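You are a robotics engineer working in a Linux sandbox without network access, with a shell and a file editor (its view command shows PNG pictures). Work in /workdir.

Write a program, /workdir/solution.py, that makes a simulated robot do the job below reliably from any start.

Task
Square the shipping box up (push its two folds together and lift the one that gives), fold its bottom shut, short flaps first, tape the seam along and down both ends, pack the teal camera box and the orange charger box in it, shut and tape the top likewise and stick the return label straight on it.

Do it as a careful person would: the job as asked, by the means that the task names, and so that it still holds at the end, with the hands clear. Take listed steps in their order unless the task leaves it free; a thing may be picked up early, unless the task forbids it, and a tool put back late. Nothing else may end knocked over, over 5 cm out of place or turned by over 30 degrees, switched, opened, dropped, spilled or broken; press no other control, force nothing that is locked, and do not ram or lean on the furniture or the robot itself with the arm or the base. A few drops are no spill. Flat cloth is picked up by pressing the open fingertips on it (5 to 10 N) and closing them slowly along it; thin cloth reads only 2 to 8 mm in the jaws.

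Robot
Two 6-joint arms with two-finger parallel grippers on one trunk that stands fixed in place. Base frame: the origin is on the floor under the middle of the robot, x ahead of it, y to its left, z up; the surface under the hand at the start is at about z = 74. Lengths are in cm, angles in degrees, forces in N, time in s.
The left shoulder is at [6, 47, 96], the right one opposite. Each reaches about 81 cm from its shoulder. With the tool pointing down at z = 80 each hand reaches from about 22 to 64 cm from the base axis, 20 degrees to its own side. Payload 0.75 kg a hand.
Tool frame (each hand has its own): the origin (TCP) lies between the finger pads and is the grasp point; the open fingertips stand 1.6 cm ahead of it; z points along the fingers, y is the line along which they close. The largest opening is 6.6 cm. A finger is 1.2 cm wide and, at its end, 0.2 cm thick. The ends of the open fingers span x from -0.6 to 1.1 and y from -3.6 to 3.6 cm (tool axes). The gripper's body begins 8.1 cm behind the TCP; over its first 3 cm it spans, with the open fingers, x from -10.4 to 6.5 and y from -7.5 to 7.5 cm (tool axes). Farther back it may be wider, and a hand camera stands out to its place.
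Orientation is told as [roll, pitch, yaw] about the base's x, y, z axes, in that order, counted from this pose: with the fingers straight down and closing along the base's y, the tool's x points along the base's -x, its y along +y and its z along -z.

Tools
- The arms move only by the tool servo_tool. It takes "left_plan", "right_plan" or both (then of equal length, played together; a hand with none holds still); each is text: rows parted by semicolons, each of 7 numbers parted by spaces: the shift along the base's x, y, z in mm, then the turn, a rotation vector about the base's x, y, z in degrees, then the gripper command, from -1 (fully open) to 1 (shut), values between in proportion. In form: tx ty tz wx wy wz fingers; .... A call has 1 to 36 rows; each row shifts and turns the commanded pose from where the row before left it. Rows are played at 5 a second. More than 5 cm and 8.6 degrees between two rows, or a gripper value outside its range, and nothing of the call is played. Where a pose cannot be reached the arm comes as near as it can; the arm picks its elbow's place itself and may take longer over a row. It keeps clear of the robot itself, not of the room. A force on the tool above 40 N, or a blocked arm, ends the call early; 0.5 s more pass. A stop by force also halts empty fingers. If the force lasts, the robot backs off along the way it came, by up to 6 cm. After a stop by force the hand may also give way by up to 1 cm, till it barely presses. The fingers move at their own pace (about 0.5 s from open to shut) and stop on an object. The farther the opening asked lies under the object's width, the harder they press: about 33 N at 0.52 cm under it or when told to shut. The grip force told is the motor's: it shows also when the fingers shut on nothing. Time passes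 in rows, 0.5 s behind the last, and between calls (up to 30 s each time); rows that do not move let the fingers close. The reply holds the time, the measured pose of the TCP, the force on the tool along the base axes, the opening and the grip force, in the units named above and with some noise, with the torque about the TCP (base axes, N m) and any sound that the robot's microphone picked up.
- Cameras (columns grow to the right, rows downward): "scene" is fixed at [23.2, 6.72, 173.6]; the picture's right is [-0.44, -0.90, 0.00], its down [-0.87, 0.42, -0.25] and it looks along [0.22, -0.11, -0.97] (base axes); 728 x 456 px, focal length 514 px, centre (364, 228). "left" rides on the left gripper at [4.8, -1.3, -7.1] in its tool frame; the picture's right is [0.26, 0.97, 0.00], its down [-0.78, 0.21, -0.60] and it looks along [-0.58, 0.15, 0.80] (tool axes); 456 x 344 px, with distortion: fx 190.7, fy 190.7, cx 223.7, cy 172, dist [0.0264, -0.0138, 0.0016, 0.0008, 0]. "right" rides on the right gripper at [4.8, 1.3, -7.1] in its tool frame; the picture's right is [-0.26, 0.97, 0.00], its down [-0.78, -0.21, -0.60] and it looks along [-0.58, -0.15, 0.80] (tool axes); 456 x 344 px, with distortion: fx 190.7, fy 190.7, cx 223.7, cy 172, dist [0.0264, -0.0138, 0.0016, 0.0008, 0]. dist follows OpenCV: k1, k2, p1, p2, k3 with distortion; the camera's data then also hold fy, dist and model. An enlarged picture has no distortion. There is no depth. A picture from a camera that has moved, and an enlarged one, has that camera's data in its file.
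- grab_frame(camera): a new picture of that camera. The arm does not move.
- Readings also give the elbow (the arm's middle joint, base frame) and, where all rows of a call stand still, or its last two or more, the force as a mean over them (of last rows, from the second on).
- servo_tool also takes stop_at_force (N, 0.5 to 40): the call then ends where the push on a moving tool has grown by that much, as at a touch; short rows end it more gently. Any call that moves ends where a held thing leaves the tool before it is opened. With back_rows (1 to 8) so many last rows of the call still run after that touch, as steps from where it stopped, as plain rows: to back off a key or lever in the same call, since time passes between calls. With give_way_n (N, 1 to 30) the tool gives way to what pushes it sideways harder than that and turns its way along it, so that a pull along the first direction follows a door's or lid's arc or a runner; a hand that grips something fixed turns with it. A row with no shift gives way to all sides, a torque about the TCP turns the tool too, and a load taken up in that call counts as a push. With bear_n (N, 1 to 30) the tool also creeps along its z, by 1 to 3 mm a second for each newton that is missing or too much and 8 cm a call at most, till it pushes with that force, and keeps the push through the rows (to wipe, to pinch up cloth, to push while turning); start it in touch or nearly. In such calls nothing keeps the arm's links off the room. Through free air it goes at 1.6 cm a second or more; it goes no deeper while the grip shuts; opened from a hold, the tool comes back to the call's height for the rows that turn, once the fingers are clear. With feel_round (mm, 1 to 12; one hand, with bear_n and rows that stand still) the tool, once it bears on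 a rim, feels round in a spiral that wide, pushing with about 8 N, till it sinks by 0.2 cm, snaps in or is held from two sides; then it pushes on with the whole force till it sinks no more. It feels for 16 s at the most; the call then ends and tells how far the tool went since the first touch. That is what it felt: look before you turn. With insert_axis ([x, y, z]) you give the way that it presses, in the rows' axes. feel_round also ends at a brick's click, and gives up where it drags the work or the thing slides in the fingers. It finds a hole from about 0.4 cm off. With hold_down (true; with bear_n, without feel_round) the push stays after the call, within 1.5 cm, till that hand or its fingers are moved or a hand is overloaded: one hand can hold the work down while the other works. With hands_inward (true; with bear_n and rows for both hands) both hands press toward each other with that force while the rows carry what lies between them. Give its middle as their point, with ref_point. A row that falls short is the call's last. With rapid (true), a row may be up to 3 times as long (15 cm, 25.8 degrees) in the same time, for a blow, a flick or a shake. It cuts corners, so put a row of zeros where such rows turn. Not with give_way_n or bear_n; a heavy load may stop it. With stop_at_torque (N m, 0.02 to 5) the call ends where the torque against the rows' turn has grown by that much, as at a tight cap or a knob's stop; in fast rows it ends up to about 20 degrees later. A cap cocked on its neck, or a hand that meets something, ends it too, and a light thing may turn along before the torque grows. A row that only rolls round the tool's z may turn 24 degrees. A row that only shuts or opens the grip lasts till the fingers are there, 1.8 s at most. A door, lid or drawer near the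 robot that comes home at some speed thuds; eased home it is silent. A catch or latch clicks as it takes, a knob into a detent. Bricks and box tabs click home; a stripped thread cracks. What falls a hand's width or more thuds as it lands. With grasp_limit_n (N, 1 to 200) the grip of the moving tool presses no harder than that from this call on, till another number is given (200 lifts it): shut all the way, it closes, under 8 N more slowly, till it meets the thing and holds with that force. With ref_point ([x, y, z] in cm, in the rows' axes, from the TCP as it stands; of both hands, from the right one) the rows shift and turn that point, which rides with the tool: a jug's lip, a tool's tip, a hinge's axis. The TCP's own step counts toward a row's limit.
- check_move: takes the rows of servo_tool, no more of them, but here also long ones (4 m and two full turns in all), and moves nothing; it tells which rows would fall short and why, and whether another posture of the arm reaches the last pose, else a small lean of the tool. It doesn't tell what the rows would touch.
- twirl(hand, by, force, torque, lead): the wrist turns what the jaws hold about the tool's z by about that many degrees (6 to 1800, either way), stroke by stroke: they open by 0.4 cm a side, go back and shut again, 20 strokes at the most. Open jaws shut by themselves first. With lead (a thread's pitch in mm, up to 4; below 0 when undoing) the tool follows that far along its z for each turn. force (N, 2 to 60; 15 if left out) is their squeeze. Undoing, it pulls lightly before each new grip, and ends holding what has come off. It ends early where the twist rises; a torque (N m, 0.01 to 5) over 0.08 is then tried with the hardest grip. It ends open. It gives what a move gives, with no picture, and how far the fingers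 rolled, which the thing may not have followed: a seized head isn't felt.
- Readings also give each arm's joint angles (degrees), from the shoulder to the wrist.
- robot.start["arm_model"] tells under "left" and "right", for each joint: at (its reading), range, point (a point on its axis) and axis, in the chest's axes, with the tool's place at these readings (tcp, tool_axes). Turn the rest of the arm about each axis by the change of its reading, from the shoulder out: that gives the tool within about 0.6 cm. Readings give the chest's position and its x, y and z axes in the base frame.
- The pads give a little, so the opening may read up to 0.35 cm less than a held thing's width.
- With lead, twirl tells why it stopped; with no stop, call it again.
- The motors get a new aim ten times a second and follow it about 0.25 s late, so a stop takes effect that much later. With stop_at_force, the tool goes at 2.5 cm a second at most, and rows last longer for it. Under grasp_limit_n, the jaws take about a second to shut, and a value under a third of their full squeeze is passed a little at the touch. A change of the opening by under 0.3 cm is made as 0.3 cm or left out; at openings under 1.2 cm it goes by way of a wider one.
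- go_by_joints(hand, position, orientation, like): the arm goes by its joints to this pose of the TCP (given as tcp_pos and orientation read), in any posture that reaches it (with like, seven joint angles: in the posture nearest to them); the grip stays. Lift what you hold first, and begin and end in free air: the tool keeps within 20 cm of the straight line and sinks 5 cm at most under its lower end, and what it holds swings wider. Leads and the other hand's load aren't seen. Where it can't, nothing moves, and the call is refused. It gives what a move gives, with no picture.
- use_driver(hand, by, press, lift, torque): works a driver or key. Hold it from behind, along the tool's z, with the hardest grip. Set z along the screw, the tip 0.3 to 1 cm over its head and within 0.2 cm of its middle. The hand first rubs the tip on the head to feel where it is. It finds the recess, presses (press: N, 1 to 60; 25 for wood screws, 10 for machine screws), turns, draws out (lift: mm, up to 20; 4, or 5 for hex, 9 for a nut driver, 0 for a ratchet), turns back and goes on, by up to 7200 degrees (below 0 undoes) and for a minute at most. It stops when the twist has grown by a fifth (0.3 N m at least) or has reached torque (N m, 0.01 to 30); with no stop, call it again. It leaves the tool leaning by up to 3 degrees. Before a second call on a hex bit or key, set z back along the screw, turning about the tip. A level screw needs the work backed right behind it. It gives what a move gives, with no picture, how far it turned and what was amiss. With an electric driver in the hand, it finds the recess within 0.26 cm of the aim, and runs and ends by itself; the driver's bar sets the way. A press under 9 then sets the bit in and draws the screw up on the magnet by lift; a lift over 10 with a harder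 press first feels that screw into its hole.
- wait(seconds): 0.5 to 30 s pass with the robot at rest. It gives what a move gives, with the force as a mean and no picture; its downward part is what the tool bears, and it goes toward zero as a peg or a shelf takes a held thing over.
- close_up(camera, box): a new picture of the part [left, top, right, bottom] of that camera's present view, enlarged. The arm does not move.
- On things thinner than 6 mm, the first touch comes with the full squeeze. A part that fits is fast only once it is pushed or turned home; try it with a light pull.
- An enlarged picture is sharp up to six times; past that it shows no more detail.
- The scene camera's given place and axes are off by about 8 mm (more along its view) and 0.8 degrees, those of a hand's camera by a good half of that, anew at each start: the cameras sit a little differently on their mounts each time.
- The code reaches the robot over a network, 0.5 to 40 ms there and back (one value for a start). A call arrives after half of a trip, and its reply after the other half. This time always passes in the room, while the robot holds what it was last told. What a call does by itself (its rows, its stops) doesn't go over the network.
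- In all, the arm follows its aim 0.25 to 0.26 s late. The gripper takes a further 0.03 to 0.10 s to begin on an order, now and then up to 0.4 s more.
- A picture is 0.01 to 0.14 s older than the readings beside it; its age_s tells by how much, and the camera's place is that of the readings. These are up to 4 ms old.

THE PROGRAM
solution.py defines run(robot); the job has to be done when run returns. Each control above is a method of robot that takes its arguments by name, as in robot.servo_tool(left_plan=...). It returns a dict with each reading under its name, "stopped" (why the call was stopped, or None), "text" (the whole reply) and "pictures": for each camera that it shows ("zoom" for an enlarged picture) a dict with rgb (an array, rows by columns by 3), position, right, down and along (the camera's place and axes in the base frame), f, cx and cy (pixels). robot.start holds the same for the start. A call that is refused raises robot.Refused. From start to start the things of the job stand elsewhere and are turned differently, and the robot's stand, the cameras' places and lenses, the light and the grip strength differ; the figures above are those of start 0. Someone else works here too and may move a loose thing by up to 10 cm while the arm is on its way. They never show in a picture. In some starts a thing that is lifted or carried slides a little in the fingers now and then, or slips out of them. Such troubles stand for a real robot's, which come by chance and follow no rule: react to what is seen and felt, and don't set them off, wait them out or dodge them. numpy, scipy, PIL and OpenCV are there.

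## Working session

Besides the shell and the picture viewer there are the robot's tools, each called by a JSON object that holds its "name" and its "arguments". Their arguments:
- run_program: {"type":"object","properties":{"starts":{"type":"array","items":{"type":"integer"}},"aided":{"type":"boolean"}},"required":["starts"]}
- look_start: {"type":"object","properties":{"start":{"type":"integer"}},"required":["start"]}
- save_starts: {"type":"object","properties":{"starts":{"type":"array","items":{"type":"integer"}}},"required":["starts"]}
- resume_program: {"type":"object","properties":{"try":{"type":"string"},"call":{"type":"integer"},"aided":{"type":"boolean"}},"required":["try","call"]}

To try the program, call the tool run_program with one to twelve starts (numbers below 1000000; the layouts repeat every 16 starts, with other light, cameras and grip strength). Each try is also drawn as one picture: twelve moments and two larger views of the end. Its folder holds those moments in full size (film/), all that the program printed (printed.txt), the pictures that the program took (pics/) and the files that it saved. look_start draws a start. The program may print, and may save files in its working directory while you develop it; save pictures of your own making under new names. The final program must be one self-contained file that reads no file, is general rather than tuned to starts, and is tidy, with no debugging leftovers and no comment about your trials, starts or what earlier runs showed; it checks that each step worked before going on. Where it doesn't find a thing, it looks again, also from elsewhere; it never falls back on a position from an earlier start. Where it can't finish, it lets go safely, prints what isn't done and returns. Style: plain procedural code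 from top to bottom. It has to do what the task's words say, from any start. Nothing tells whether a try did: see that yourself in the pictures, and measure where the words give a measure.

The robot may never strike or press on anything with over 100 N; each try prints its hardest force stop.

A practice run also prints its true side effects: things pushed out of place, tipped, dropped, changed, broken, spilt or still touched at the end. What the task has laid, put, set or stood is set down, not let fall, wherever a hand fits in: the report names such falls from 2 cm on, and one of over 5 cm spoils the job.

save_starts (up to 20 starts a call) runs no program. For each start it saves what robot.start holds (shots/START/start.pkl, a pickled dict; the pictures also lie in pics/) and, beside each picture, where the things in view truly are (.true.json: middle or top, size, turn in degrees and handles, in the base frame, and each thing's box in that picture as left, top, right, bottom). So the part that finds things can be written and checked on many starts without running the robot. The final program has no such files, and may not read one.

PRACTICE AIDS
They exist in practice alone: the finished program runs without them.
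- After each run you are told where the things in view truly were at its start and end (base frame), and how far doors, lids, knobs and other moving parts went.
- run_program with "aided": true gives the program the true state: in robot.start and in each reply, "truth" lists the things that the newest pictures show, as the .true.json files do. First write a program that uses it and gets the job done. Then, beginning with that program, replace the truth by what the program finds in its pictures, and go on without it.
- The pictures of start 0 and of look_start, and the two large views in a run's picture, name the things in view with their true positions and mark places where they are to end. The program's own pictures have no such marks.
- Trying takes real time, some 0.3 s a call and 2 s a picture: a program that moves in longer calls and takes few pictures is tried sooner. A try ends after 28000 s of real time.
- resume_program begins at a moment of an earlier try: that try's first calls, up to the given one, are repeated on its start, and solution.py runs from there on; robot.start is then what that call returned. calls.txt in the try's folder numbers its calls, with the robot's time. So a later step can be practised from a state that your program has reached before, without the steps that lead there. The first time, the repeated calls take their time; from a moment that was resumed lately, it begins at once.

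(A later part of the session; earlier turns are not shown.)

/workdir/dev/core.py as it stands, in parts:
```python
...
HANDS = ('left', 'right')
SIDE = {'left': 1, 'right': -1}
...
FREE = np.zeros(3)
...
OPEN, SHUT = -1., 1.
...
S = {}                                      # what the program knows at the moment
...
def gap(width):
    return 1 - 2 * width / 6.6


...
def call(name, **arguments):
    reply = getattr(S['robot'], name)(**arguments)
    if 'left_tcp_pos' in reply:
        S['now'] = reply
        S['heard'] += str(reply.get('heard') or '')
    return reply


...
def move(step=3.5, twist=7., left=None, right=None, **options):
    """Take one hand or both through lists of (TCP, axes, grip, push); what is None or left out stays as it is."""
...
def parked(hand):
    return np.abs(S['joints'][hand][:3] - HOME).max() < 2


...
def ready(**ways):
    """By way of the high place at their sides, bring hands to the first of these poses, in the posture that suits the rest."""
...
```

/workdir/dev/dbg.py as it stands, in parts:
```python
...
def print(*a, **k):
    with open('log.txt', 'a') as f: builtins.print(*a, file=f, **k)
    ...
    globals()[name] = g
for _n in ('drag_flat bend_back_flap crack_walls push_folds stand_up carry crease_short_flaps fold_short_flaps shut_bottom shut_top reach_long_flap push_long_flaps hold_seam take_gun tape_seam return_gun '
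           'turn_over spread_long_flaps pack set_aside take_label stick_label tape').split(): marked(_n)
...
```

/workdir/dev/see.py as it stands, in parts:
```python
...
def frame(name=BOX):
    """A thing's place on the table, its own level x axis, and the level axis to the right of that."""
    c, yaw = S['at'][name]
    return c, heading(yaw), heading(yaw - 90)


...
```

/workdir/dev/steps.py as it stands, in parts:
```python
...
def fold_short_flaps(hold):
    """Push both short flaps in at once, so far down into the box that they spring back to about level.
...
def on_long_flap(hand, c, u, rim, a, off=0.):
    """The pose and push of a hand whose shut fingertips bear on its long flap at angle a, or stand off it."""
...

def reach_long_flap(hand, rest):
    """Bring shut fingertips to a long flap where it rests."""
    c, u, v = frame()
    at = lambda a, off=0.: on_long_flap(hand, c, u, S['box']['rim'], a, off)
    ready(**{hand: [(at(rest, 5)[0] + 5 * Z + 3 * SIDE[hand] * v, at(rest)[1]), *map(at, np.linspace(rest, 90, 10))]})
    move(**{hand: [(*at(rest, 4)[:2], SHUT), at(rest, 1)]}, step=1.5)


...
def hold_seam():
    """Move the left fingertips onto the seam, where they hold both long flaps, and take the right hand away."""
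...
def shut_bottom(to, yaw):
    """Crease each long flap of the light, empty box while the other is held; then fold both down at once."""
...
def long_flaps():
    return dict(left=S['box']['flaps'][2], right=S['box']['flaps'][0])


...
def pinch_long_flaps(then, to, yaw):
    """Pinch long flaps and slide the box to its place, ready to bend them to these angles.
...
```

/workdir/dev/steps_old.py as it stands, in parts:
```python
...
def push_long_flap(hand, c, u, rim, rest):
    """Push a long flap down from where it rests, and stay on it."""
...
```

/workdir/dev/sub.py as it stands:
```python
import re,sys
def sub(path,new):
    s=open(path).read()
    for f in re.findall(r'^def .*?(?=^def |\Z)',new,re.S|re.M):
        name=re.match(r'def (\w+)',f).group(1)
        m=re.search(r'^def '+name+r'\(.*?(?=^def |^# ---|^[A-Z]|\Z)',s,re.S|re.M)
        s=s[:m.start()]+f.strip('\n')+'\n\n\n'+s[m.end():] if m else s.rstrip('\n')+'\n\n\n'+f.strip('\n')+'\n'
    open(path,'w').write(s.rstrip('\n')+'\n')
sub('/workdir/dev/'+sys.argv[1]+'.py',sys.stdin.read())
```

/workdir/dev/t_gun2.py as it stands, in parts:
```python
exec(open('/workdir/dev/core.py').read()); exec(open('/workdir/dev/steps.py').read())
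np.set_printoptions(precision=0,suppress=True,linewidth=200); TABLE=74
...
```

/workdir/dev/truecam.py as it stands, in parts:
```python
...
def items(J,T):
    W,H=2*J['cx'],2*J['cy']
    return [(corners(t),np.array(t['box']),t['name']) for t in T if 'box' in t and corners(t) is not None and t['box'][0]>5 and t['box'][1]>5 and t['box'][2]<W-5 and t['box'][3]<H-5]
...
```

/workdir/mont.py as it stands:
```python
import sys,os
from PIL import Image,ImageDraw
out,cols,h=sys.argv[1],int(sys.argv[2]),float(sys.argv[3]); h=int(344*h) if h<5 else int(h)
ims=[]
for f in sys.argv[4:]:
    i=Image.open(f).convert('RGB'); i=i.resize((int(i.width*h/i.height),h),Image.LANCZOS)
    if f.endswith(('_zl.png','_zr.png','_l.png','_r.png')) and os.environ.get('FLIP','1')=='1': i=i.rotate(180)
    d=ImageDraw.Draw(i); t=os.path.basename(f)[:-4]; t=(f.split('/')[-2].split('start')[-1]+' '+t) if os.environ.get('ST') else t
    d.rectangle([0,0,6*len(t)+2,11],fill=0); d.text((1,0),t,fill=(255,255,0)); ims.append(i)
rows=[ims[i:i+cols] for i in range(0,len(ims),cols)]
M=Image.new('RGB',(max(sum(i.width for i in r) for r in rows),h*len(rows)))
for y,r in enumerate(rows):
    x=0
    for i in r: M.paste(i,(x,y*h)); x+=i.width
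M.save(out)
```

```bash
cd /workdir && ls bak && mkdir -p /tmp/b && tar xzf bak/*_b.tgz -C /tmp/b && find /tmp/b -name steps.py | head -1 | xargs -I{} sh -c "sed -n '/^def on_long_flap/,/^def carry/p' {}"
```

```text
1332_a.tgz
1417_b.tgz
def on_long_flap(hand, c, u, rim, a, off=0.):
    """The pose and push of a hand whose shut fingertips bear on its long flap at angle a, or stand off it."""
    out = SIDE[hand] * np.cross(u, Z)
    axes = tool(lean(unit(-out - .1 * u), np.interp(a, (-45, 40), (75, 55))), x=-Z)
    radius = np.interp(a, (-40, 0, 40, 90), (6.2, 6.8, 6.4, 5.7) if hand == 'left' else (6.2, 6.5, 5.7, 4.3))
    outer = out * cos(a) + Z * sin(a)
    along = np.interp(a, (30, 80), (2, 5.5 if hand == 'left' else 0))
    tip = c + along * u + 8.2 * out + rim * Z + radius * (Z * cos(a) - out * sin(a)) + (np.interp(a, (40, 90), (.4, .75)) + off) * outer
    return at_tip(tip, axes), axes, None, -outer * (0 if off else np.interp(a, (-40, 0, 80, 90), (1, 2, 4, 9)))


def push_long_flap(hand, rest):
    """Push a long flap down from where it rests, and stay on it."""
    c, u, v = frame()
    at = lambda a, off=0.: on_long_flap(hand, c, u, S['box']['rim'], a, off)
    way = [at(a) for a in (*np.arange(rest, 85, 10), 90)]
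    ready(**{hand: [(at(rest, 5)[0] + 5 * Z + 3 * SIDE[hand] * v, way[0][1]), *way]})
    move(**{hand: [(*at(rest, 4)[:2], SHUT), at(rest, 1)]}, step=1.5)
    for part in filter(None, (way[:4], way[4:])):
        move(**{hand: part}, step=.5)


def hold_seam():
    """Move the left fingertips onto the seam, where they hold both long flaps, and take the right hand away."""
    S['box']['flaps'] = CLOSED
    c, u, v = frame()
    for _ in range(3):
        here, spot = S['goal']['left'][0], on_long_flap('left', c, u, S['box']['rim'], 90)[0] - 4.2 * v
        if abs((spot - here) @ v) > .7:
            move(left=[(here + 1.1 * Z, None, None, FREE), (spot + 1.1 * Z,), (spot, None, None, -5 * Z)], step=.5)
            c, u, v = follow(BOX, 'scene')
    here = S['goal']['right'][0]
    move(right=[(here + .7 * Z - v, None, None, FREE), (here + 3 * Z - 4 * v,), (here + 10 * Z - 8 * v,)], step=1.5)
    go('left', push=-10 * Z)


def shut_bottom(to, yaw):
    """Crease the long flaps of the light, empty box, and fold them one after the other while the other hand holds it."""
    angles = long_flaps()
    most = {hand: a for hand, a in dict(right=38, left=-5).items() if angles[hand] < a - 15}
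    rest = {hand: .55 * most.get(hand, a) + .45 * a for hand, a in angles.items()}
    at = most and pinch_long_flaps(most, *((to, yaw) if len(most) == 2 else S['at'][BOX]))
    for hand in most:
        move(**{hand: [at(hand, a) for a in np.linspace(angles[hand], most[hand], 7)]}, step=.6, twist=4)
        move(**{hand: [(*at(hand, min(rest[hand], 5)), None, -5 * Z if hand == 'right' else FREE)]}, step=1.5, twist=5)
    for hand in HANDS if 'right' in most else HANDS[::-1]:
        if hand in most:
            rest[hand] = min(rest[hand], 12)
            move(**{hand: [(None, None, None, FREE), *[(None, None, gap(4.5))] * 3, at(hand, min(rest[hand], 5), 7)]}, step=1.5)
        push_long_flap(hand, rest[hand])
    hold_seam()


def shut_top():
    """Fold the short flaps in, and the right long flap onto the one that the left hand holds; then the left long flap."""
    angles = long_flaps()
    if angles['right'] < 35:
        fold_short_flaps(True)
    push_long_flap('right', angles['right'])
    if not parked('left'):
        pos, axes = S['goal']['left']
        move(left=[(None, None, None, FREE), (pos - 5 * axes[:, 2] + Z,), (pos - 12 * axes[:, 2] + 4 * Z,)], step=1.)
    push_long_flap('left', angles['left'])
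    hold_seam()


def carry(to, yaw):
```

```bash
cd /workdir && ./s 117_start24 200 170 | sed -n '1,200p' | cut -c1-190 | tail -70; cat t; cat tt; cat d; cat s
```

```text
MARK stand_box 350 t=629
[366] saw slr 39.2 -9.5 83 q=0.42/0.93 w88 f0 -3 -69 0 | T c=32.0 -8.0 87.1 y-97 t90 bF=1 bK=-75 tF=2 tK=-1 wL=88
[383] saw slr 42.0 -6.8 161 q=0.38/0.91 w88 f0 -3 -75 0 | T c=39.9 -14.3 87.1 y-18 t90 bF=1 bK=-75 bR=1 tF=1 tL=1 wL=87
MARK fold_bottom_short_flaps 383 t=694
[404] saw slr 42.0 -6.0 160 q=0.36/0.93 w90 f0 12 -72 15 | T c=40.0 -13.7 87.1 y-20 t90 bF=1 bK=-75 bL=13 bR=14 wL=90
[424] saw slr 41.5 -5.8 160 q=0.38/0.95 w90 f0 87 -72 93 | T c=39.4 -13.4 87.1 y-19 t90 bF=1 bK=-75 bL=88 bR=92 tL=1 wL=88
MARK seal_bottom 424 t=805
[457] saw s 42.4 -11.0 176 q=0.32/0.64 w90 f90 90 90 90 | T c=42.3 -18.8 87.1 y-5 t90 bF=90 bK=84 bL=90 bR=91 tF=6 tK=4 tL=1 wL=89
[464] saw sr 42.3 -10.8 175 q=0.35/0.77 w90 f81 90 90 90 | T c=42.3 -18.7 87.1 y-5 t90 bF=90 bK=84 bL=90 bR=91 tF=6 tK=4 tL=1 wL=89
[470] saw tape sr 43.0 -60.4 6 q=0.30/0.73  | T 44.5 -60.5 76.9 y10.0 t0
[475] saw tape sr 43.3 -61.1 10 q=0.36/0.74  | T 44.5 -60.5 76.9 y10.0 t0
[475] still tape d=0.3 -0.7 q=0.36/0.74
[519] >> heard: snap @ tape/use_gun/tape_seam:1766
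[520] tape False [(2, 0), (12, 0), (0, 1)] grip 33
[529] saw tape sr 44.0 -59.7 6 q=0.39/0.77  | T 45.1 -59.3 76.9 y6.0 t0
[533] saw tape sr 44.0 -59.7 6 q=0.38/0.75  | T 45.1 -59.3 76.9 y6.0 t0
[560] >> heard: snap, rip, rip @ tape/use_gun/tape_seam:1766
[575] >> heard: snap @ tape/use_gun/tape_seam:1766
[583] >> heard: snap @ tape/use_gun/tape_seam:1766
[584] tape False [(0, 0), (6, 2), (1, 1)] grip 33
[593] saw tape sr 43.1 -60.3 7 q=0.36/0.74  | T 44.3 -59.8 76.9 y7.0 t0
[601] saw slr 42.0 -13.5 167 q=0.22/0.97 w90 f90 90 90 90 | T c=41.2 -21.3 87.1 y-12 t90 bF=90 bK=90 bL=90 bR=91 tF=1 tK=2 tL=1 wL=89
Trouble: the tape has not run all the way
[607] saw slr 42.0 -13.5 167 q=0.21/0.95 w90 f90 90 90 90 | T c=41.2 -21.3 87.1 y-12 t90 bF=90 bK=90 bL=90 bR=91 tF=1 tK=2 tL=1 wL=89
[618] saw s 41.3 -15.8 167 q=0.22/0.69 w90 f90 90 90 90 | T c=41.2 -21.3 87.1 y-12 t90 bF=90 bK=90 bL=90 bR=91 tF=1 tK=2 tL=1 wL=89
[620] saw s 41.4 -15.8 167 q=0.20/0.59 w90 f90 90 90 90 | T c=41.2 -21.3 87.1 y-12 t90 bF=90 bK=90 bL=90 bR=91 tF=1 tK=2 tL=1 wL=89
[627] saw sr 42.0 -13.6 167 q=0.24/0.76 w90 f90 90 90 90 | T c=41.2 -21.3 87.1 y-12 t90 bF=90 bK=90 bL=90 bR=91 tF=1 tK=2 tL=1 wL=89
[631] saw tape sr 43.1 -60.1 7 q=0.36/0.76  | T 44.3 -59.8 76.9 y7.0 t0
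[684] >> heard: snap @ tape/use_gun/tape_seam:1766
[685] tape False [(3, 0), (11, 0), (0, 1)] grip 33
[695] saw tape sr 43.6 -59.7 6 q=0.36/0.75  | T 44.6 -59.3 76.9 y6.0 t0
[699] saw tape sr 43.4 -59.7 6 q=0.36/0.75  | T 44.6 -59.3 76.9 y6.0 t0
[744] >> heard: snap @ tape/use_gun/tape_seam:1766
[745] tape True [(3, 0), (11, 0), (1, 1)] grip 33
[755] saw tape sr 43.6 -60.3 7 q=0.36/0.77  | T 44.7 -59.8 76.9 y7.0 t0
[763] saw slr 41.9 -13.3 168 q=0.21/0.95 w90 f90 90 90 90 | T c=41.2 -21.2 87.1 y-12 t90 bF=90 bK=90 bL=90 bR=91 tF=1 tL=1 wL=89
MARK turn_upright 763 t=1495
[788] saw slr 36.7 -5.3 168 q=0.35/0.99 w90 f0 -3 0 0 | T c=35.8 -13.4 79.3 y168 t90 bF=90 tF=1 tK=1 tL=1 wL=89
MARK open_top 788 t=1557
[810] saw slr 34.4 0.9 179 q=0.36/0.94 w90 f-27 -3 -30 0 | T c=35.2 -7.1 79.2 y180 t90 tF=-27 tK=-27 tL=1
MARK pack_teal 810 t=1610
[840] saw slr 34.4 1.0 180 q=0.35/0.98 w90 f-27 0 -30 0 | T c=35.2 -7.0 79.3 y179 t90 tF=-27 tK=-27 tL=1
[843] saw teal slr 28.9 -0.2 89 q=0.27/1.00  | T 29.9 -0.1 76.8 y-90.0 t0
MARK pack_orange 843 t=1659
[873] saw slr 34.1 1.0 179 q=0.35/0.98 w90 f-27 0 -30 0 | T c=35.1 -7.1 79.3 y179 t90 tF=-27 tK=-27 tL=1
[876] saw orange slr 35.3 0.0 90 q=0.26/1.00  | T 36.3 0.2 76.3 y-90.0 t5
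MARK seal_top 876 t=1708
[894] saw slr 43.5 -11.3 174 q=0.36/0.97 w90 f-27 0 -30 0 | T c=43.9 -19.3 79.2 y174 t90 bF=90 bR=90 tF=-28 tK=-28 tL=1 wL=89
[925] saw s 43.7 -11.4 175 q=0.33/0.67 w90 f90 90 90 90 | T c=43.6 -19.3 79.2 y173 t90 bF=90 bK=90 bL=90 tF=90 tK=86 tL=90 tR=90 wL=89
[932] saw sr 43.4 -11.4 174 q=0.35/0.80 w90 f81 90 90 90 | T c=43.6 -19.3 79.2 y173 t90 bF=90 bK=90 bL=90 tF=90 tK=85 tL=90 tR=90 wL=89
[936] saw tape sr 43.6 -60.1 7 q=0.38/0.77  | T 44.7 -59.8 76.9 y7.0 t0
[980] >> heard: snap @ tape/use_gun/tape_seam:1766
[981] tape True [(3, 0), (11, 0), (1, 1)] grip 33
[990] saw tape sr 42.9 -60.3 7 q=0.35/0.75  | T 44.0 -59.9 76.9 y7.0 t0
[998] saw slr 43.3 -11.2 174 q=0.21/0.99 w90 f90 90 90 90 | T c=43.6 -19.3 79.2 y173 t90 bF=90 tF=90 tK=90 tL=90 tR=90 wL=89
MARK put_label 998 t=2009
[1003] label_waits False q=0.32
[1015] label_waits False q=0.34
[1039] saw slr 43.4 -11.2 174 q=0.21/1.00 w90 f90 90 90 90 | T c=43.8 -19.2 79.2 y174 t90 bF=90 tF=90 tK=90 tL=90 tR=90 wL=89
[1055] label_on_box None q=0.26
Trouble: the label does not show on the box
[1063] saw slr 43.6 -11.2 173 q=0.21/1.00 w90 f90 90 90 90 | T c=43.8 -19.2 79.2 y174 t90 bF=90 tF=90 tK=90 tL=90 tR=90 wL=89
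[1067] saw return sl 53.0 7.2 -1 q=0.31/1.00  | T 45.5 6.8 74.0 y-92.0 t0
[1068] label_waits False q=0.31
[1080] label_waits False q=0.34
[1104] saw slr 43.6 -11.0 174 q=0.22/1.00 w90 f90 90 90 90 | T c=43.9 -19.0 79.2 y174 t90 bF=90 tF=90 tK=90 tL=90 tR=90 wL=89
[1120] label_on_box None q=0.26
Trouble: the label does not show on the box
GAVE UP put_label
MARK end 1120 t=2289
#!/usr/bin/env python3
"""t RUN from to : trace of calls"""
import sys,json,glob,numpy as np
d=sorted(glob.glob(f'/workdir/runs/{sys.argv[1]}*'))[0]; a,b=int(sys.argv[2]),int(sys.argv[3]); hands=sys.argv[4] if len(sys.argv)>4 else 'lr'
f=lambda v,n=1:' '.join(f'{x:.{n}f}' for x in v); last={}
for l in open(d+'/data.jsonl'):
    j=json.loads(l)
    if a<=j['n']<=b:
        r=j['r']; s=f"{j['n']} {j['by'].split('/')[-1][-22:]}"
        for h in ('left','right'):
            if h[0] in hands and (j['goal'][h],j['push'][h],r[h+'_width'])!=last.get(h):
                s+=f" |{h[0].upper()} p={f(j['pose'][h])} e={f(np.array(j['pose'][h])-j['goal'][h][0])} F={f(r[h+'_contact_force'],0)} w={r[h+'_width']}"
            last[h]=(j['goal'][h],j['push'][h],r[h+'_width'])
        T={t['name']:t for t in r.get('truth',[])}; ab={'left':'L','right':'R','front':'F','back':'K','wall':'w','top':'t','bottom':'b','flap':''}
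        t=T.get('shipping box'); x=(f"{f(t['centre'])} y{t['yaw']:.0f} t{t['tilt']} " if t else '')+' '.join(sorted(''.join(ab[w] for w in n.split()[2:])[::-1]+f"={t['now']:.0f}" for n,t in T.items() if 'now' in t and abs(t['now'])>=1.5 and 'back wall' not in n and 'right wall' not in n))
        if 'red tape gun' in T and 'g' in hands: t=T['red tape gun']; x+=f" G {f(t['centre'])} y{t['yaw']:.0f} t{t['tilt']}"
        print(s,r.get('heard') or '','||'+x if x!=last.get('x') else ''); last['x']=x
#!/usr/bin/env python3
"""tt RUN k : roller trace of the k-th tape_seam, in the box's axes (s, lateral, z)"""
import sys,json
exec(open('/workdir/dev/st.py').read())
d=sorted(glob.glob(f'/workdir/runs/{sys.argv[1]}*'))[0]; st,D=pickle.load(open(d+f'/state_tape_seam{sys.argv[2]}.pkl','rb')); S.update(st)
c,m,v=frame(); rim=S['box']['rim']+.2; B=np.array([m,v,Z]); f=lambda v,n=1:' '.join(f'{x:.{n}f}' for x in v); lo,hi=(list(map(int,sys.argv[3:]))+[0,99][len(sys.argv)-3:])
w0=None; lastx=''
for l in open(d+'/data.jsonl'):
    j=json.loads(l)
    if j['n']<=D['n']: continue
    if 'tape_seam' not in j['by']: break
    r=S['now']=j['r']; pos,axes=pose('right'); gp,ga=map(np.array,j['goal']['right']); w0=w0 or r['right_width']
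    if not lo<=j['n']-D['n']<=hi: continue
    T={t['name']:t for t in r.get('truth',[])}; t=T.get('shipping box'); x=f"{f(t['centre'])} y{t['yaw']:.0f} t{t['tilt']}" if t else ''
    g=T.get('red tape gun'); G=f(B@(np.array(g['centre'])-c-rim*Z)) if g else ''
    print(j['n']-D['n'],'goal',f(B@(gp+ga@NOSE-c-rim*Z)),'|at',f(B@(pos+axes@NOSE-c-rim*Z)),'|F',f(B@r['right_contact_force'],0),'tz %.2f'%(axes.T@r['right_wrist_torque'])[2],'w',r['right_width'],'|G',G,r.get('heard') or '',x if x!=lastx else ''); lastx=x
#!/bin/bash
cd /workdir; python3 dry.py "$@" | sed 's/drag_flat: L table [-0-9.]*;//; s/let_go: L table [-0-9.]*;//; s/push_folds: L table [-0-9.]*;//; s/fold_short_flaps: . other arm [12][.0-9]*;\?//g; s/  */ /g; s/^\(== [0-9]* t=[0-9]*\).*/\1/' | tr '\n' ' ' | sed 's/==/\n/g'; echo
#!/bin/bash
# s RUN [n] : short logs
P="/workdir/runs/$1*"; [ -d /workdir/runs/$1 ] && P=/workdir/runs/${1%/}; for d in $P; do echo "== $(basename $d)"; cat $d/log.txt $d/printed.txt | grep -vE "room|^\[[0-9]{2}\] saw|saw (teal|orange|return).* [0-9]+ q=0.[3-9]|^File|^mark|^real|^table" | sed 's/shipping //; s/ tilt=/ t/; s/ yaw=/ y/; s/ w[KR]=[0-9]*//g; s/(the readings.*//' | cut -c1-${3:-135} | tail -${2:-12}; done
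```

```bash
cd /workdir && python3 dev/sub.py steps <<'E'
def reach_long_flap(hand, rest):
    """Bring shut fingertips to a long flap where it rests."""
    c, u, v = frame()
    at = lambda a, off=0.: on_long_flap(hand, c, u, S['box']['rim'], a, off)
    ready(**{hand: [(at(rest, 5)[0] + 5 * Z + 3 * SIDE[hand] * v, at(rest)[1]), *map(at, np.linspace(rest, 90, 10))]})
    move(**{hand: [(*at(rest, 4)[:2], SHUT), at(rest, 1)]}, step=1.5)
E
python3 - <<'E'
import re
p='/workdir/dev/steps.py'; s=open(p).read()
a=s.index('def reach_long_flap'); b=s.index('def hold_seam')
s=s[:a]+'''def push_long_flap(hand, rest):
    """Push a long flap down from where it rests, and stay on it."""
    c, u, v = frame()
    at = lambda a, off=0.: on_long_flap(hand, c, u, S['box']['rim'], a, off)
    way = [at(a) for a in (*np.arange(rest, 85, 10), 90)]
    ready(**{hand: [(at(rest, 5)[0] + 5 * Z + 3 * SIDE[hand] * v, way[0][1]), *way]})
    move(**{hand: [(*at(rest, 4)[:2], SHUT), at(rest, 1)]}, step=1.5)
    for part in filter(None, (way[:4], way[4:])):
        move(**{hand: part}, step=.5)


'''+s[b:]
a=s.index('def shut_bottom'); b=s.index('def carry')
s=s[:a]+'''def shut_bottom(to, yaw):
    """Crease the long flaps of the light, empty box, and fold them one after the other while the other hand holds it."""
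    rests, most, pinched = long_flaps(), dict(right=55, left=-5), {}
    if rests['left'] < 0:
        at = pinch_long_flaps(most, to, yaw)
        for hand, far in most.items():
            move(**{hand: [at(hand, a) for a in np.linspace(rests[hand], far, 7)]}, step=.6, twist=4)
            call('wait', seconds=10 if hand == 'right' else 1)
            rests[hand] = .55 * far + .45 * rests[hand]
            pinched[hand] = min(rests[hand], 10)
            move(**{hand: [(*at(hand, pinched[hand]), None, -5 * Z if hand == 'right' else FREE)]}, step=1.5, twist=5)
    for hand in HANDS:
        if pinched:
            move(**{hand: [(None, None, None, FREE), *[(None, None, gap(4.5))] * 3, at(hand, pinched[hand], 7)]}, step=1.5)
        push_long_flap(hand, min(rests[hand], 25))
    hold_seam()


def shut_top():
    """Fold the short flaps in, and the right long flap onto the one that the left hand holds; then the left long flap."""
    rests = long_flaps()
    if rests['right'] < 35:
        fold_short_flaps(True)
    push_long_flap('right', rests['right'])
    if not parked('left'):
        pos, axes = S['goal']['left']
        move(left=[(None, None, None, FREE), (pos - 5 * axes[:, 2] + Z,), (pos - 12 * axes[:, 2] + 4 * Z,)], step=1.)
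    push_long_flap('left', rests['left'])
    hold_seam()


'''+s[b:]
open(p,'w').write(s)
p='/workdir/dev/dbg.py'; s=open(p).read()
s=s.replace('reach_long_flap push_long_flaps','push_long_flap'); open(p,'w').write(s)
E
grep -n "reach_long_flap\|push_long_flaps" -r dry.py dev/core.py dev/job.py dev/steps.py; cat dry.py
```

```text
#!/usr/bin/env python3
"""dry.py START... : kinematic dry run of solution.py (no physics)"""
import sys,os,pickle,json,copy,shutil,glob,numpy as np
from scipy.spatial.transform import Rotation as Rot
EDGE={0:(23,47.5,64),1:(32.7,42.6,75),2:(27.8,42,68),3:(27.5,50,68),4:(28,47,68),5:(27.5,52,68),6:(22.5,46,60),7:(27.6,42.5,68),8:(22,36.5,64),9:(22,47.6,56.3),10:(22.3,57,60),11:(27.5,45,68),12:(27,47,68),13:(31,45,70),14:(27,52,66),15:(22,47,60)}
FLATS={0:(41.5,-11.5,-90),1:(53.3,-15.1,-111),2:(46.9,-13.6,-74),3:(41.5,0,-70),4:(43.8,-8.9,-76),5:(45.8,-1.1,-107),6:(46.6,-10,-110),7:(51.6,-14.7,-86),8:(41.5,-21.5,-90),9:(36.7,-11.5,-85),10:(36.7,-3.7,-82),11:(46.4,-8.8,-97),12:(42.8,-7.9,-67),13:(49.8,-10.5,-94),14:(45.2,-8.2,-76),15:(39.2,-9.6,-105)}
GUNS={0:(44.5,-50.5,10),1:(53,-53.4,11),2:(48,-60.4,-7),3:(49.7,-45.2,17),4:(46.2,-54.1,12),5:(48.9,-42.8,-9),6:(43.8,-51.4,-3),7:(49.4,-52.8,5),8:(44.5,-60.5,10),9:(44.9,-47.1,1),10:(43.5,-44,10),11:(48,-52,0),12:(50.7,-53.4,19),13:(52,-52,5),14:(48.1,-48.6,-3),15:(45,-48.9,29)}
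H=('left','right')
G=np.array([[x,y,z] for x in(-10.4,-5,0,6.5) for y in(-2,2) for z in(-8.1,-11.1)]+[[x,y,z] for x in(-2,2) for y in(-7.5,-4,4,7.5) for z in(-8.1,-11.1)]+[[0,0,-15],[0,0,-20],[0,0,-4],[0,0,0]])
def dry(st):
    d=f'/tmp/dry_start{st}'; shutil.rmtree(d,ignore_errors=True); os.makedirs(d)
    start=pickle.load(open(f'/workdir/shots/{st%16}/start.pkl','rb'))
    T=json.load(open(f'/workdir/shots/{st%16}/pics/000_scene.true.json')); T={t['name']:t for t in (T if isinstance(T,list) else T['things'])}
    os.chdir(d); ns={}; exec(compile(open('/workdir/solution.py').read(),'solution.py','exec'),ns); S=ns['S']; ns['RESUME']=None
    W={}
    class R:
        class Refused(Exception): pass
        def __init__(s): s.start=start; s.q=None; s.t=0; s.w={h:6.6 for h in H}
        def setup(s):
            if s.q is None: s.q={h:np.delete(np.array(S['now'][h+'_joint angles'],float),2) for h in H}; s.p={h:copy.deepcopy(S['aim'][h]) for h in H}
            s.at=ns['where']()
        def warn(s,k,m):
            k=(s.at,k); W[k]=min(W.get(k,99),m)
        def pts(s,h):
            P,_,t,m=ns['chain'](h,s.q[h]); return t+G@m.T, np.linspace(P[2],P[3],7), t+np.array([[0,k*(s.w[h]/2+e),z] for k in(1,-1) for e,z in((.2,1.6),(1.5,-3))])@m.T
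        def chk(s,h):
            g,f,tips=s.pts(h); g2,f2,_=s.pts('left' if h=='right' else 'right'); h=h[0].upper()
            if g[:-2,2].min()<74.8: s.warn(h+' table',g[:-2,2].min()-74)
            a=np.vstack([g,f])
            if ((a[:,0]<17.8)&(a[:,2]<83)).any(): s.warn(h+' body',a[a[:,2]<83,0].min())
            dd=np.linalg.norm(a[:,None]-np.vstack([g2,f2])[None],axis=-1).min()
            if dd<2: s.warn(h+' other arm',dd)
            if a[:,1].min()<min(-66,GUNS[st%16][1]-16) and h=='R': s.warn('R wall',a[:,1].min())
            if 'at' not in S: return
            a=np.vstack([a,tips]); z=a[:,2]-74
            dd=(S['foot'](a[:,1])+.73*z-a[:,0])[z<22]
            if len(dd) and dd.min()<1: s.warn(h+' leaflet',dd.min())
            for n,top in ((ns['LABEL'],7.6),(ns['GUN'],5.6),(ns['TEAL'],4.2),(ns['ORANGE'],3.4)):
                if n==ns['GUN'] and ('gun' in s.at or 'tape' in s.at) or n==ns['LABEL'] and 'take_label' in s.at: continue
                if n in ns['SIZES'] and ('move_item' in s.at or S['at'][n][0][2]>74.3): continue
                dd=np.hypot(np.maximum(ns['apart'](a,n),0),np.maximum(z-top,0)).min()
                if n==ns['LABEL']:
                    c,u,v=ns['frame'](n); b=(a-c)@np.column_stack([u,v,[0,0,1]])
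                    ds=np.minimum(np.linalg.norm(np.maximum(np.abs(b-[2.9,0,3.75])-[5.3,5.9,3.75],0),axis=1),np.linalg.norm(np.maximum(np.abs(b-[0,0,7.5])-[5.7,3.8,.2],0),axis=1)+.5); dd=ds.min()
                    if dd<.8 and os.environ.get('V'): c,u,v=ns['frame'](); print(s.at,h,((a[ds.argmin()]-c)@np.column_stack([u,v,[0,0,1]])).round(1),round(dd,1))
                if dd<.8: s.warn(h+' '+n.split()[0 if n in ns['SIZES'] else 1],dd)
        def reply(s,text=''):
            r={'clock':s.t,'heard':'rip','stopped':None,'text':text}
            for h in H:
                _,_,p,m=ns['chain'](h,s.q[h]); F=np.zeros(3)
                r.update({h+'_tcp_pos':p.tolist(),h+'_orientation':Rot.from_matrix(m@ns['DOWN']).as_euler('xyz',degrees=True).tolist(),h+'_contact_force':F.tolist(),h+'_wrist_torque':[0,0,0],h+'_width':s.w[h],h+'_grasp_force':30,h+'_joint angles':np.insert(s.q[h],2,0).tolist()})
            return r
        def servo_tool(s,**k):
            s.setup(); rows={h:np.array([[float(x) for x in r.split()] for r in k[h+'_plan'].split(';')]) for h in H if h+'_plan' in k}
            for i in range(len(list(rows.values())[0])):
                s.t+=.2
                for h,r in rows.items():
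                    p,m=s.p[h]; s.p[h]=(p+r[i,:3]/10,Rot.from_rotvec(r[i,3:6],degrees=True).as_matrix()@m); s.w[h]=3.3*(1-r[i,6])
                    q=ns['solve'](h,*s.p[h],s.q[h])
                    if q is None or min((q-ns['LOWEST']).min(),(ns['HIGHEST']-q).min())<0: s.warn(h+' LIMIT'+('' if q is None else str(np.argmin(np.minimum(q-ns['LOWEST'],ns['HIGHEST']-q)))),ns['slack'](q))
                    if q is not None:
                        if np.abs(q-s.q[h]).max()>35: s.warn(h+' fast',-np.abs(q-s.q[h]).max())
                        s.q[h]=q
                    s.chk(h)
            s.t+=.5; return s.reply()
        def go_by_joints(s,hand,position,orientation,like):
            s.setup(); m=Rot.from_euler('xyz',orientation,degrees=True).as_matrix()@ns['DOWN']; s.p[hand]=(np.array(position),m)
            s.q[hand]=ns['solve'](hand,np.array(position),m,np.delete(np.array(like),2)); s.t+=2; return s.reply()
        def wait(s,seconds): s.setup(); s.t+=seconds; return s.reply()
        def close_up(s,camera,box): return {}
    def survey():
        P=lambda x,y,*_:np.array([x,y,74.]); e,l,f=EDGE[st%16]; tt=lambda n,a=0:(P(*T[n]['centre']),T[n]['yaw']+a)
        S.update(table=74.,found=set(),strayed=(np.zeros(3),0.),size=dict(ns['SIZES']),box=dict(rim=None,wall=3.2,flaps=(0,0,0,0)),foot=np.poly1d([0,f]),near=e); S['far left']=l
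        S['at']={ns['BOX']:(P(*FLATS[st%16]),FLATS[st%16][2]+180),ns['GUN']:(P(*GUNS[st%16]),GUNS[st%16][2]),ns['LABEL']:tt(ns['LABEL'],90),ns['TEAL']:tt(ns['TEAL']),ns['ORANGE']:tt(ns['ORANGE'])}
        ns['park'](*H)
    ns['JOB']=((survey,''),)+ns['JOB'][1:]; ns['survey']=survey
    def views(*a): yield []
    ns['views']=views; ns['find']=lambda *a:(S['box'].update(wall=np.float64(S['box']['wall'])),True)[1]; ns['still_there']=lambda *a:None; ns['follow']=lambda n,*a:ns['frame'](n); ns['label_waits']=lambda:None; ns['label_on_box']=lambda:0; S['taped']=True; ns['mark']=lambda *a:None
    ns['touch']=lambda h,way=-ns['Z'],reach=4,step=.25:(ns['shift'](h,way*1.2),S['goal'][h][0])[1]
    ns['pinch']=lambda h,*a:ns['set_grip'](h,1.)
    ns['call']=ns['_call']
    exec(os.environ.get('PRE',''),ns)
    r=R(); _i=ns['init']; ns['init']=lambda rb:(_i(rb),r.setup()); ns['run'](r)
    L=open('log.txt').read().split('\n'); print('==',st,'t=%d'%r.t,' |'.join(l[6:] for l in L if l.startswith('  room')))
    print(''.join('  '+l[:200]+'\n' for l in L if l and not l.startswith(('  room','table','real'))),end='')
    by={}
    for (at,k),m in W.items(): k=(at if os.environ.get('V') else at.split(':')[0],k); by[k]=min(by.get(k,99),m)
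    if by: print('   '+'; '.join(f"{at}: {k} {m:.1f}" for (at,k),m in by.items()))
for a in sys.argv[1:]: dry(int(a))
```

```bash
cd /workdir && python3 - <<'E'
import json
last=None
for l in open('runs/117_start24/data.jsonl'):
    j=json.loads(l); T={t['name']:t for t in j['r'].get('truth',[])}
    t=T.get('return label')
    if t:
        x=(tuple(round(a) for a in t['centre']),round(t['yaw']),t['tilt'])
        if x!=last: print(j['n'],j['by'],x)
        last=x
E
./t 117_start24 998 1016 l | cut -c1-150; ls runs/117_start24/p10[01]*
```

```text
1 calibrate/park:556 ((54, 8, 82), -90, 0)
774 turn_over:1550 ((54, 8, 82), -90, 28)
775 turn_over:1552 ((54, 8, 82), -90, 0)
778 turn_over:1552 ((54, 8, 81), -90, 11)
779 turn_over:1554 ((54, 7, 83), -95, 32)
780 turn_over:1555 ((48, 6, 79), -109, 46)
781 see_box/see/peer:930 ((46, 7, 74), -92, 0)
999 swing:920 |L p=38.5 31.6 113.9 e=0.1 0.2 0.0 F=-0 1 0 w=0.0  ||43.6 -19.3 79.2 y173 t90 bF=90 tF=90 tK=90 tL=90 tR=90 wL=89
1000 views:921  
1004 swing:1620 |L p=49.2 33.6 127.8 e=-0.2 0.1 0.3 F=0 0 1 w=0.0  ||43.6 -19.3 79.2 y173 t90 bF=90 tF=90 tK=90 tL=90 wL=89
1005 swing:1620  
1006 swing:1620 |L p=47.4 46.6 139.3 e=-0.0 0.0 0.1 F=-0 0 -5 w=0.0  
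1007 ready:1620 |L p=40.4 8.0 90.1 e=-0.2 0.1 0.4 F=-2 2 3 w=0.0  ||43.6 -19.3 79.2 y173 t90 bF=90 bK=90 bL=90 tF=90 tK=90 tL=90 wL=89
1008 trim:1620  
1009 take_label:1621 |L p=43.8 7.9 81.8 e=0.2 0.1 0.1 F=-4 5 6 w=3.5  
1012 take_label:1623 |L p=47.9 7.8 81.8 e=0.3 -0.1 0.1 F=-6 6 6 w=3.5  
1013 take_label:1624 |L p=48.0 7.7 81.7 e=0.4 -0.2 0.0 F=-5 5 5 w=0.0  
1014 take_label:1625 |L p=41.8 7.7 97.3 e=0.2 -0.2 -0.4 F=7 -8 -4 w=0.0  
1016 swing:1635  
runs/117_start24/p1001_zs.pkl
runs/117_start24/p1001_zs.png
runs/117_start24/p1002_zl.pkl
runs/117_start24/p1002_zl.png
runs/117_start24/p1003_zs.pkl
runs/117_start24/p1003_zs.png
runs/117_start24/p1010_zs.pkl
runs/117_start24/p1010_zs.png
runs/117_start24/p1011_zl.pkl
runs/117_start24/p1011_zl.png
runs/117_start24/p1015_zs.pkl
runs/117_start24/p1015_zs.png
```

```bash
cd /workdir && ./t 117_start24 764 782 l | cut -c1-170; ls runs/117_start24/p07[67]*.png runs/117_start24/film | head -40; sed -n 1546,1556p solution.py | cut -c1-150
```

```text
764 swing:1547 |L p=49.3 32.0 128.2 e=0.5 0.2 -0.4 F=3 -1 3 w=0.0  ||41.2 -21.2 87.1 y-12 t90 bF=90 bK=90 bL=90 bR=91 wL=89
765 swing:1547  
766 swing:1547 |L p=32.3 20.6 130.0 e=-0.3 0.1 0.4 F=0 -1 -4 w=0.0  
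767 swing:1547  ||41.2 -21.2 87.1 y-12 t90 bF=90 bK=90 bL=90 bR=91
768 swing:1547  ||41.2 -21.2 87.1 y-12 t90 bF=90 bR=91
769 swing:1547  ||41.2 -21.2 87.1 y-12 t90 bF=90 bK=90 bL=90 bR=91
770 ready:1547 |L p=44.4 -0.9 93.5 e=-0.3 -0.0 0.1 F=-12 9 2 w=0.0  ||41.2 -21.2 87.1 y-12 t90 bF=90 bK=90 bL=90 bR=91 tK=2 wL=89
771 trim:1547  
773 turn_over:1549 |L p=44.0 -3.2 85.5 e=-0.3 -0.3 0.1 F=-17 11 6 w=6.6  
774 turn_over:1550 |L p=44.7 -3.6 85.6 e=0.6 0.2 0.2 F=-7 15 3 w=6.6  ||41.6 -21.3 87.2 y-12 t90 bF=90 bK=90 bL=90 bR=91 wL=89
775 turn_over:1552 |L p=42.8 -2.1 89.9 e=-0.0 -0.0 -0.6 F=14 -3 -7 w=6.6  ||41.1 -20.1 91.8 y-12 t91 bF=90 bK=90 bL=90 bR=91 wL=89
776 turn_over:1552 |L p=41.4 0.2 85.8 e=0.3 0.0 0.3 F=4 5 3 w=6.6  ||39.7 -17.7 86.1 y-17 t90 bF=90 bK=90 bL=90 bR=90 wL=89
777 turn_over:1552 |L p=39.6 2.4 86.4 e=0.2 0.0 -0.5 F=10 -2 -8 w=6.6  ||37.5 -15.5 85.9 y169 t92 bF=90 bK=90 bL=90 bR=90 wL=89
778 turn_over:1552 |L p=38.6 4.1 81.6 e=0.4 0.1 0.1 F=-9 12 6 w=6.6  ||35.7 -13.6 80.4 y168 t92 bF=90 bK=90 bL=90 bR=90 wL=89
779 turn_over:1554 |L p=39.0 4.2 80.6 e=0.8 0.2 0.7 F=-7 12 10 w=6.58  ||35.8 -13.4 79.3 y168 t90 bF=90 bK=90 bL=90 bR=90 wL=89
780 turn_over:1555 |L p=40.0 11.0 94.0 e=0.3 0.2 -0.6 F=4 -2 -6 w=6.6  
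781 peer:930 |L p=30.6 20.2 128.4 e=0.3 -0.2 -0.5 F=2 -1 -1 w=6.6  
782 peer:930 |L p=33.6 27.3 115.0 e=0.3 -0.2 0.1 F=3 -1 -0 w=6.6  
runs/117_start24/p0761_zs.png
runs/117_start24/p0762_zl.png
runs/117_start24/p0763_zr.png
runs/117_start24/p0772_zs.png

runs/117_start24/film:
00_0s.png
01_68s.png
02_126s.png
03_235s.png
04_372s.png
05_520s.png
06_805s.png
07_1052s.png
08_1298s.png
09_1598s.png
10_1878s.png
11_2291s.png
    ways = {hand: [holding(hand, a, 0, .8) for a in range(0, 181, 10)] for hand in HANDS}
    ready(**{hand: [holding(hand, 0, 3, 8), *way] for hand, way in ways.items()})
    still_there(BOX)
    move(**{hand: [(*holding(hand, 0, 2), OPEN), holding(hand, 0, 1)] for hand in HANDS}, step=2)
    move(**{hand: [holding(hand, 0), (None, None, None, -10 * SIDE[hand] * v)] for hand in HANDS}, step=.4)
    for part in (slice(0, 5), slice(5, 10), slice(10, 15), slice(15, 19)):
        move(**{hand: way[part] for hand, way in ways.items()}, step=1.2, twist=5)
    S['at'][BOX], S['box'] = (to, bearing(u)), dict(rim=UPRIGHT, wall=90, flaps=FLAT)
    move(**{hand: [holding(hand, 180, 0, -.7)] for hand in HANDS}, step=.4)
    move(**{hand: [(None, None, None, FREE), holding(hand, 180, 1.5), holding(hand, 180, 2, 6), holding(hand, 180, 7, 14)] for hand in HANDS}, step=1.
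```

```bash
cd /workdir && python3 mont.py pics/m.png 2 0.9 runs/117_start24/p0772_zs.png runs/117_start24/film/08_1298s.png runs/117_start24/film/04_372s.png runs/117_start24/film/05_520s.png && python3 -c "
from PIL import Image; print(Image.open('/workdir/pics/m.png').size)"
```

```text
(988, 618)
```

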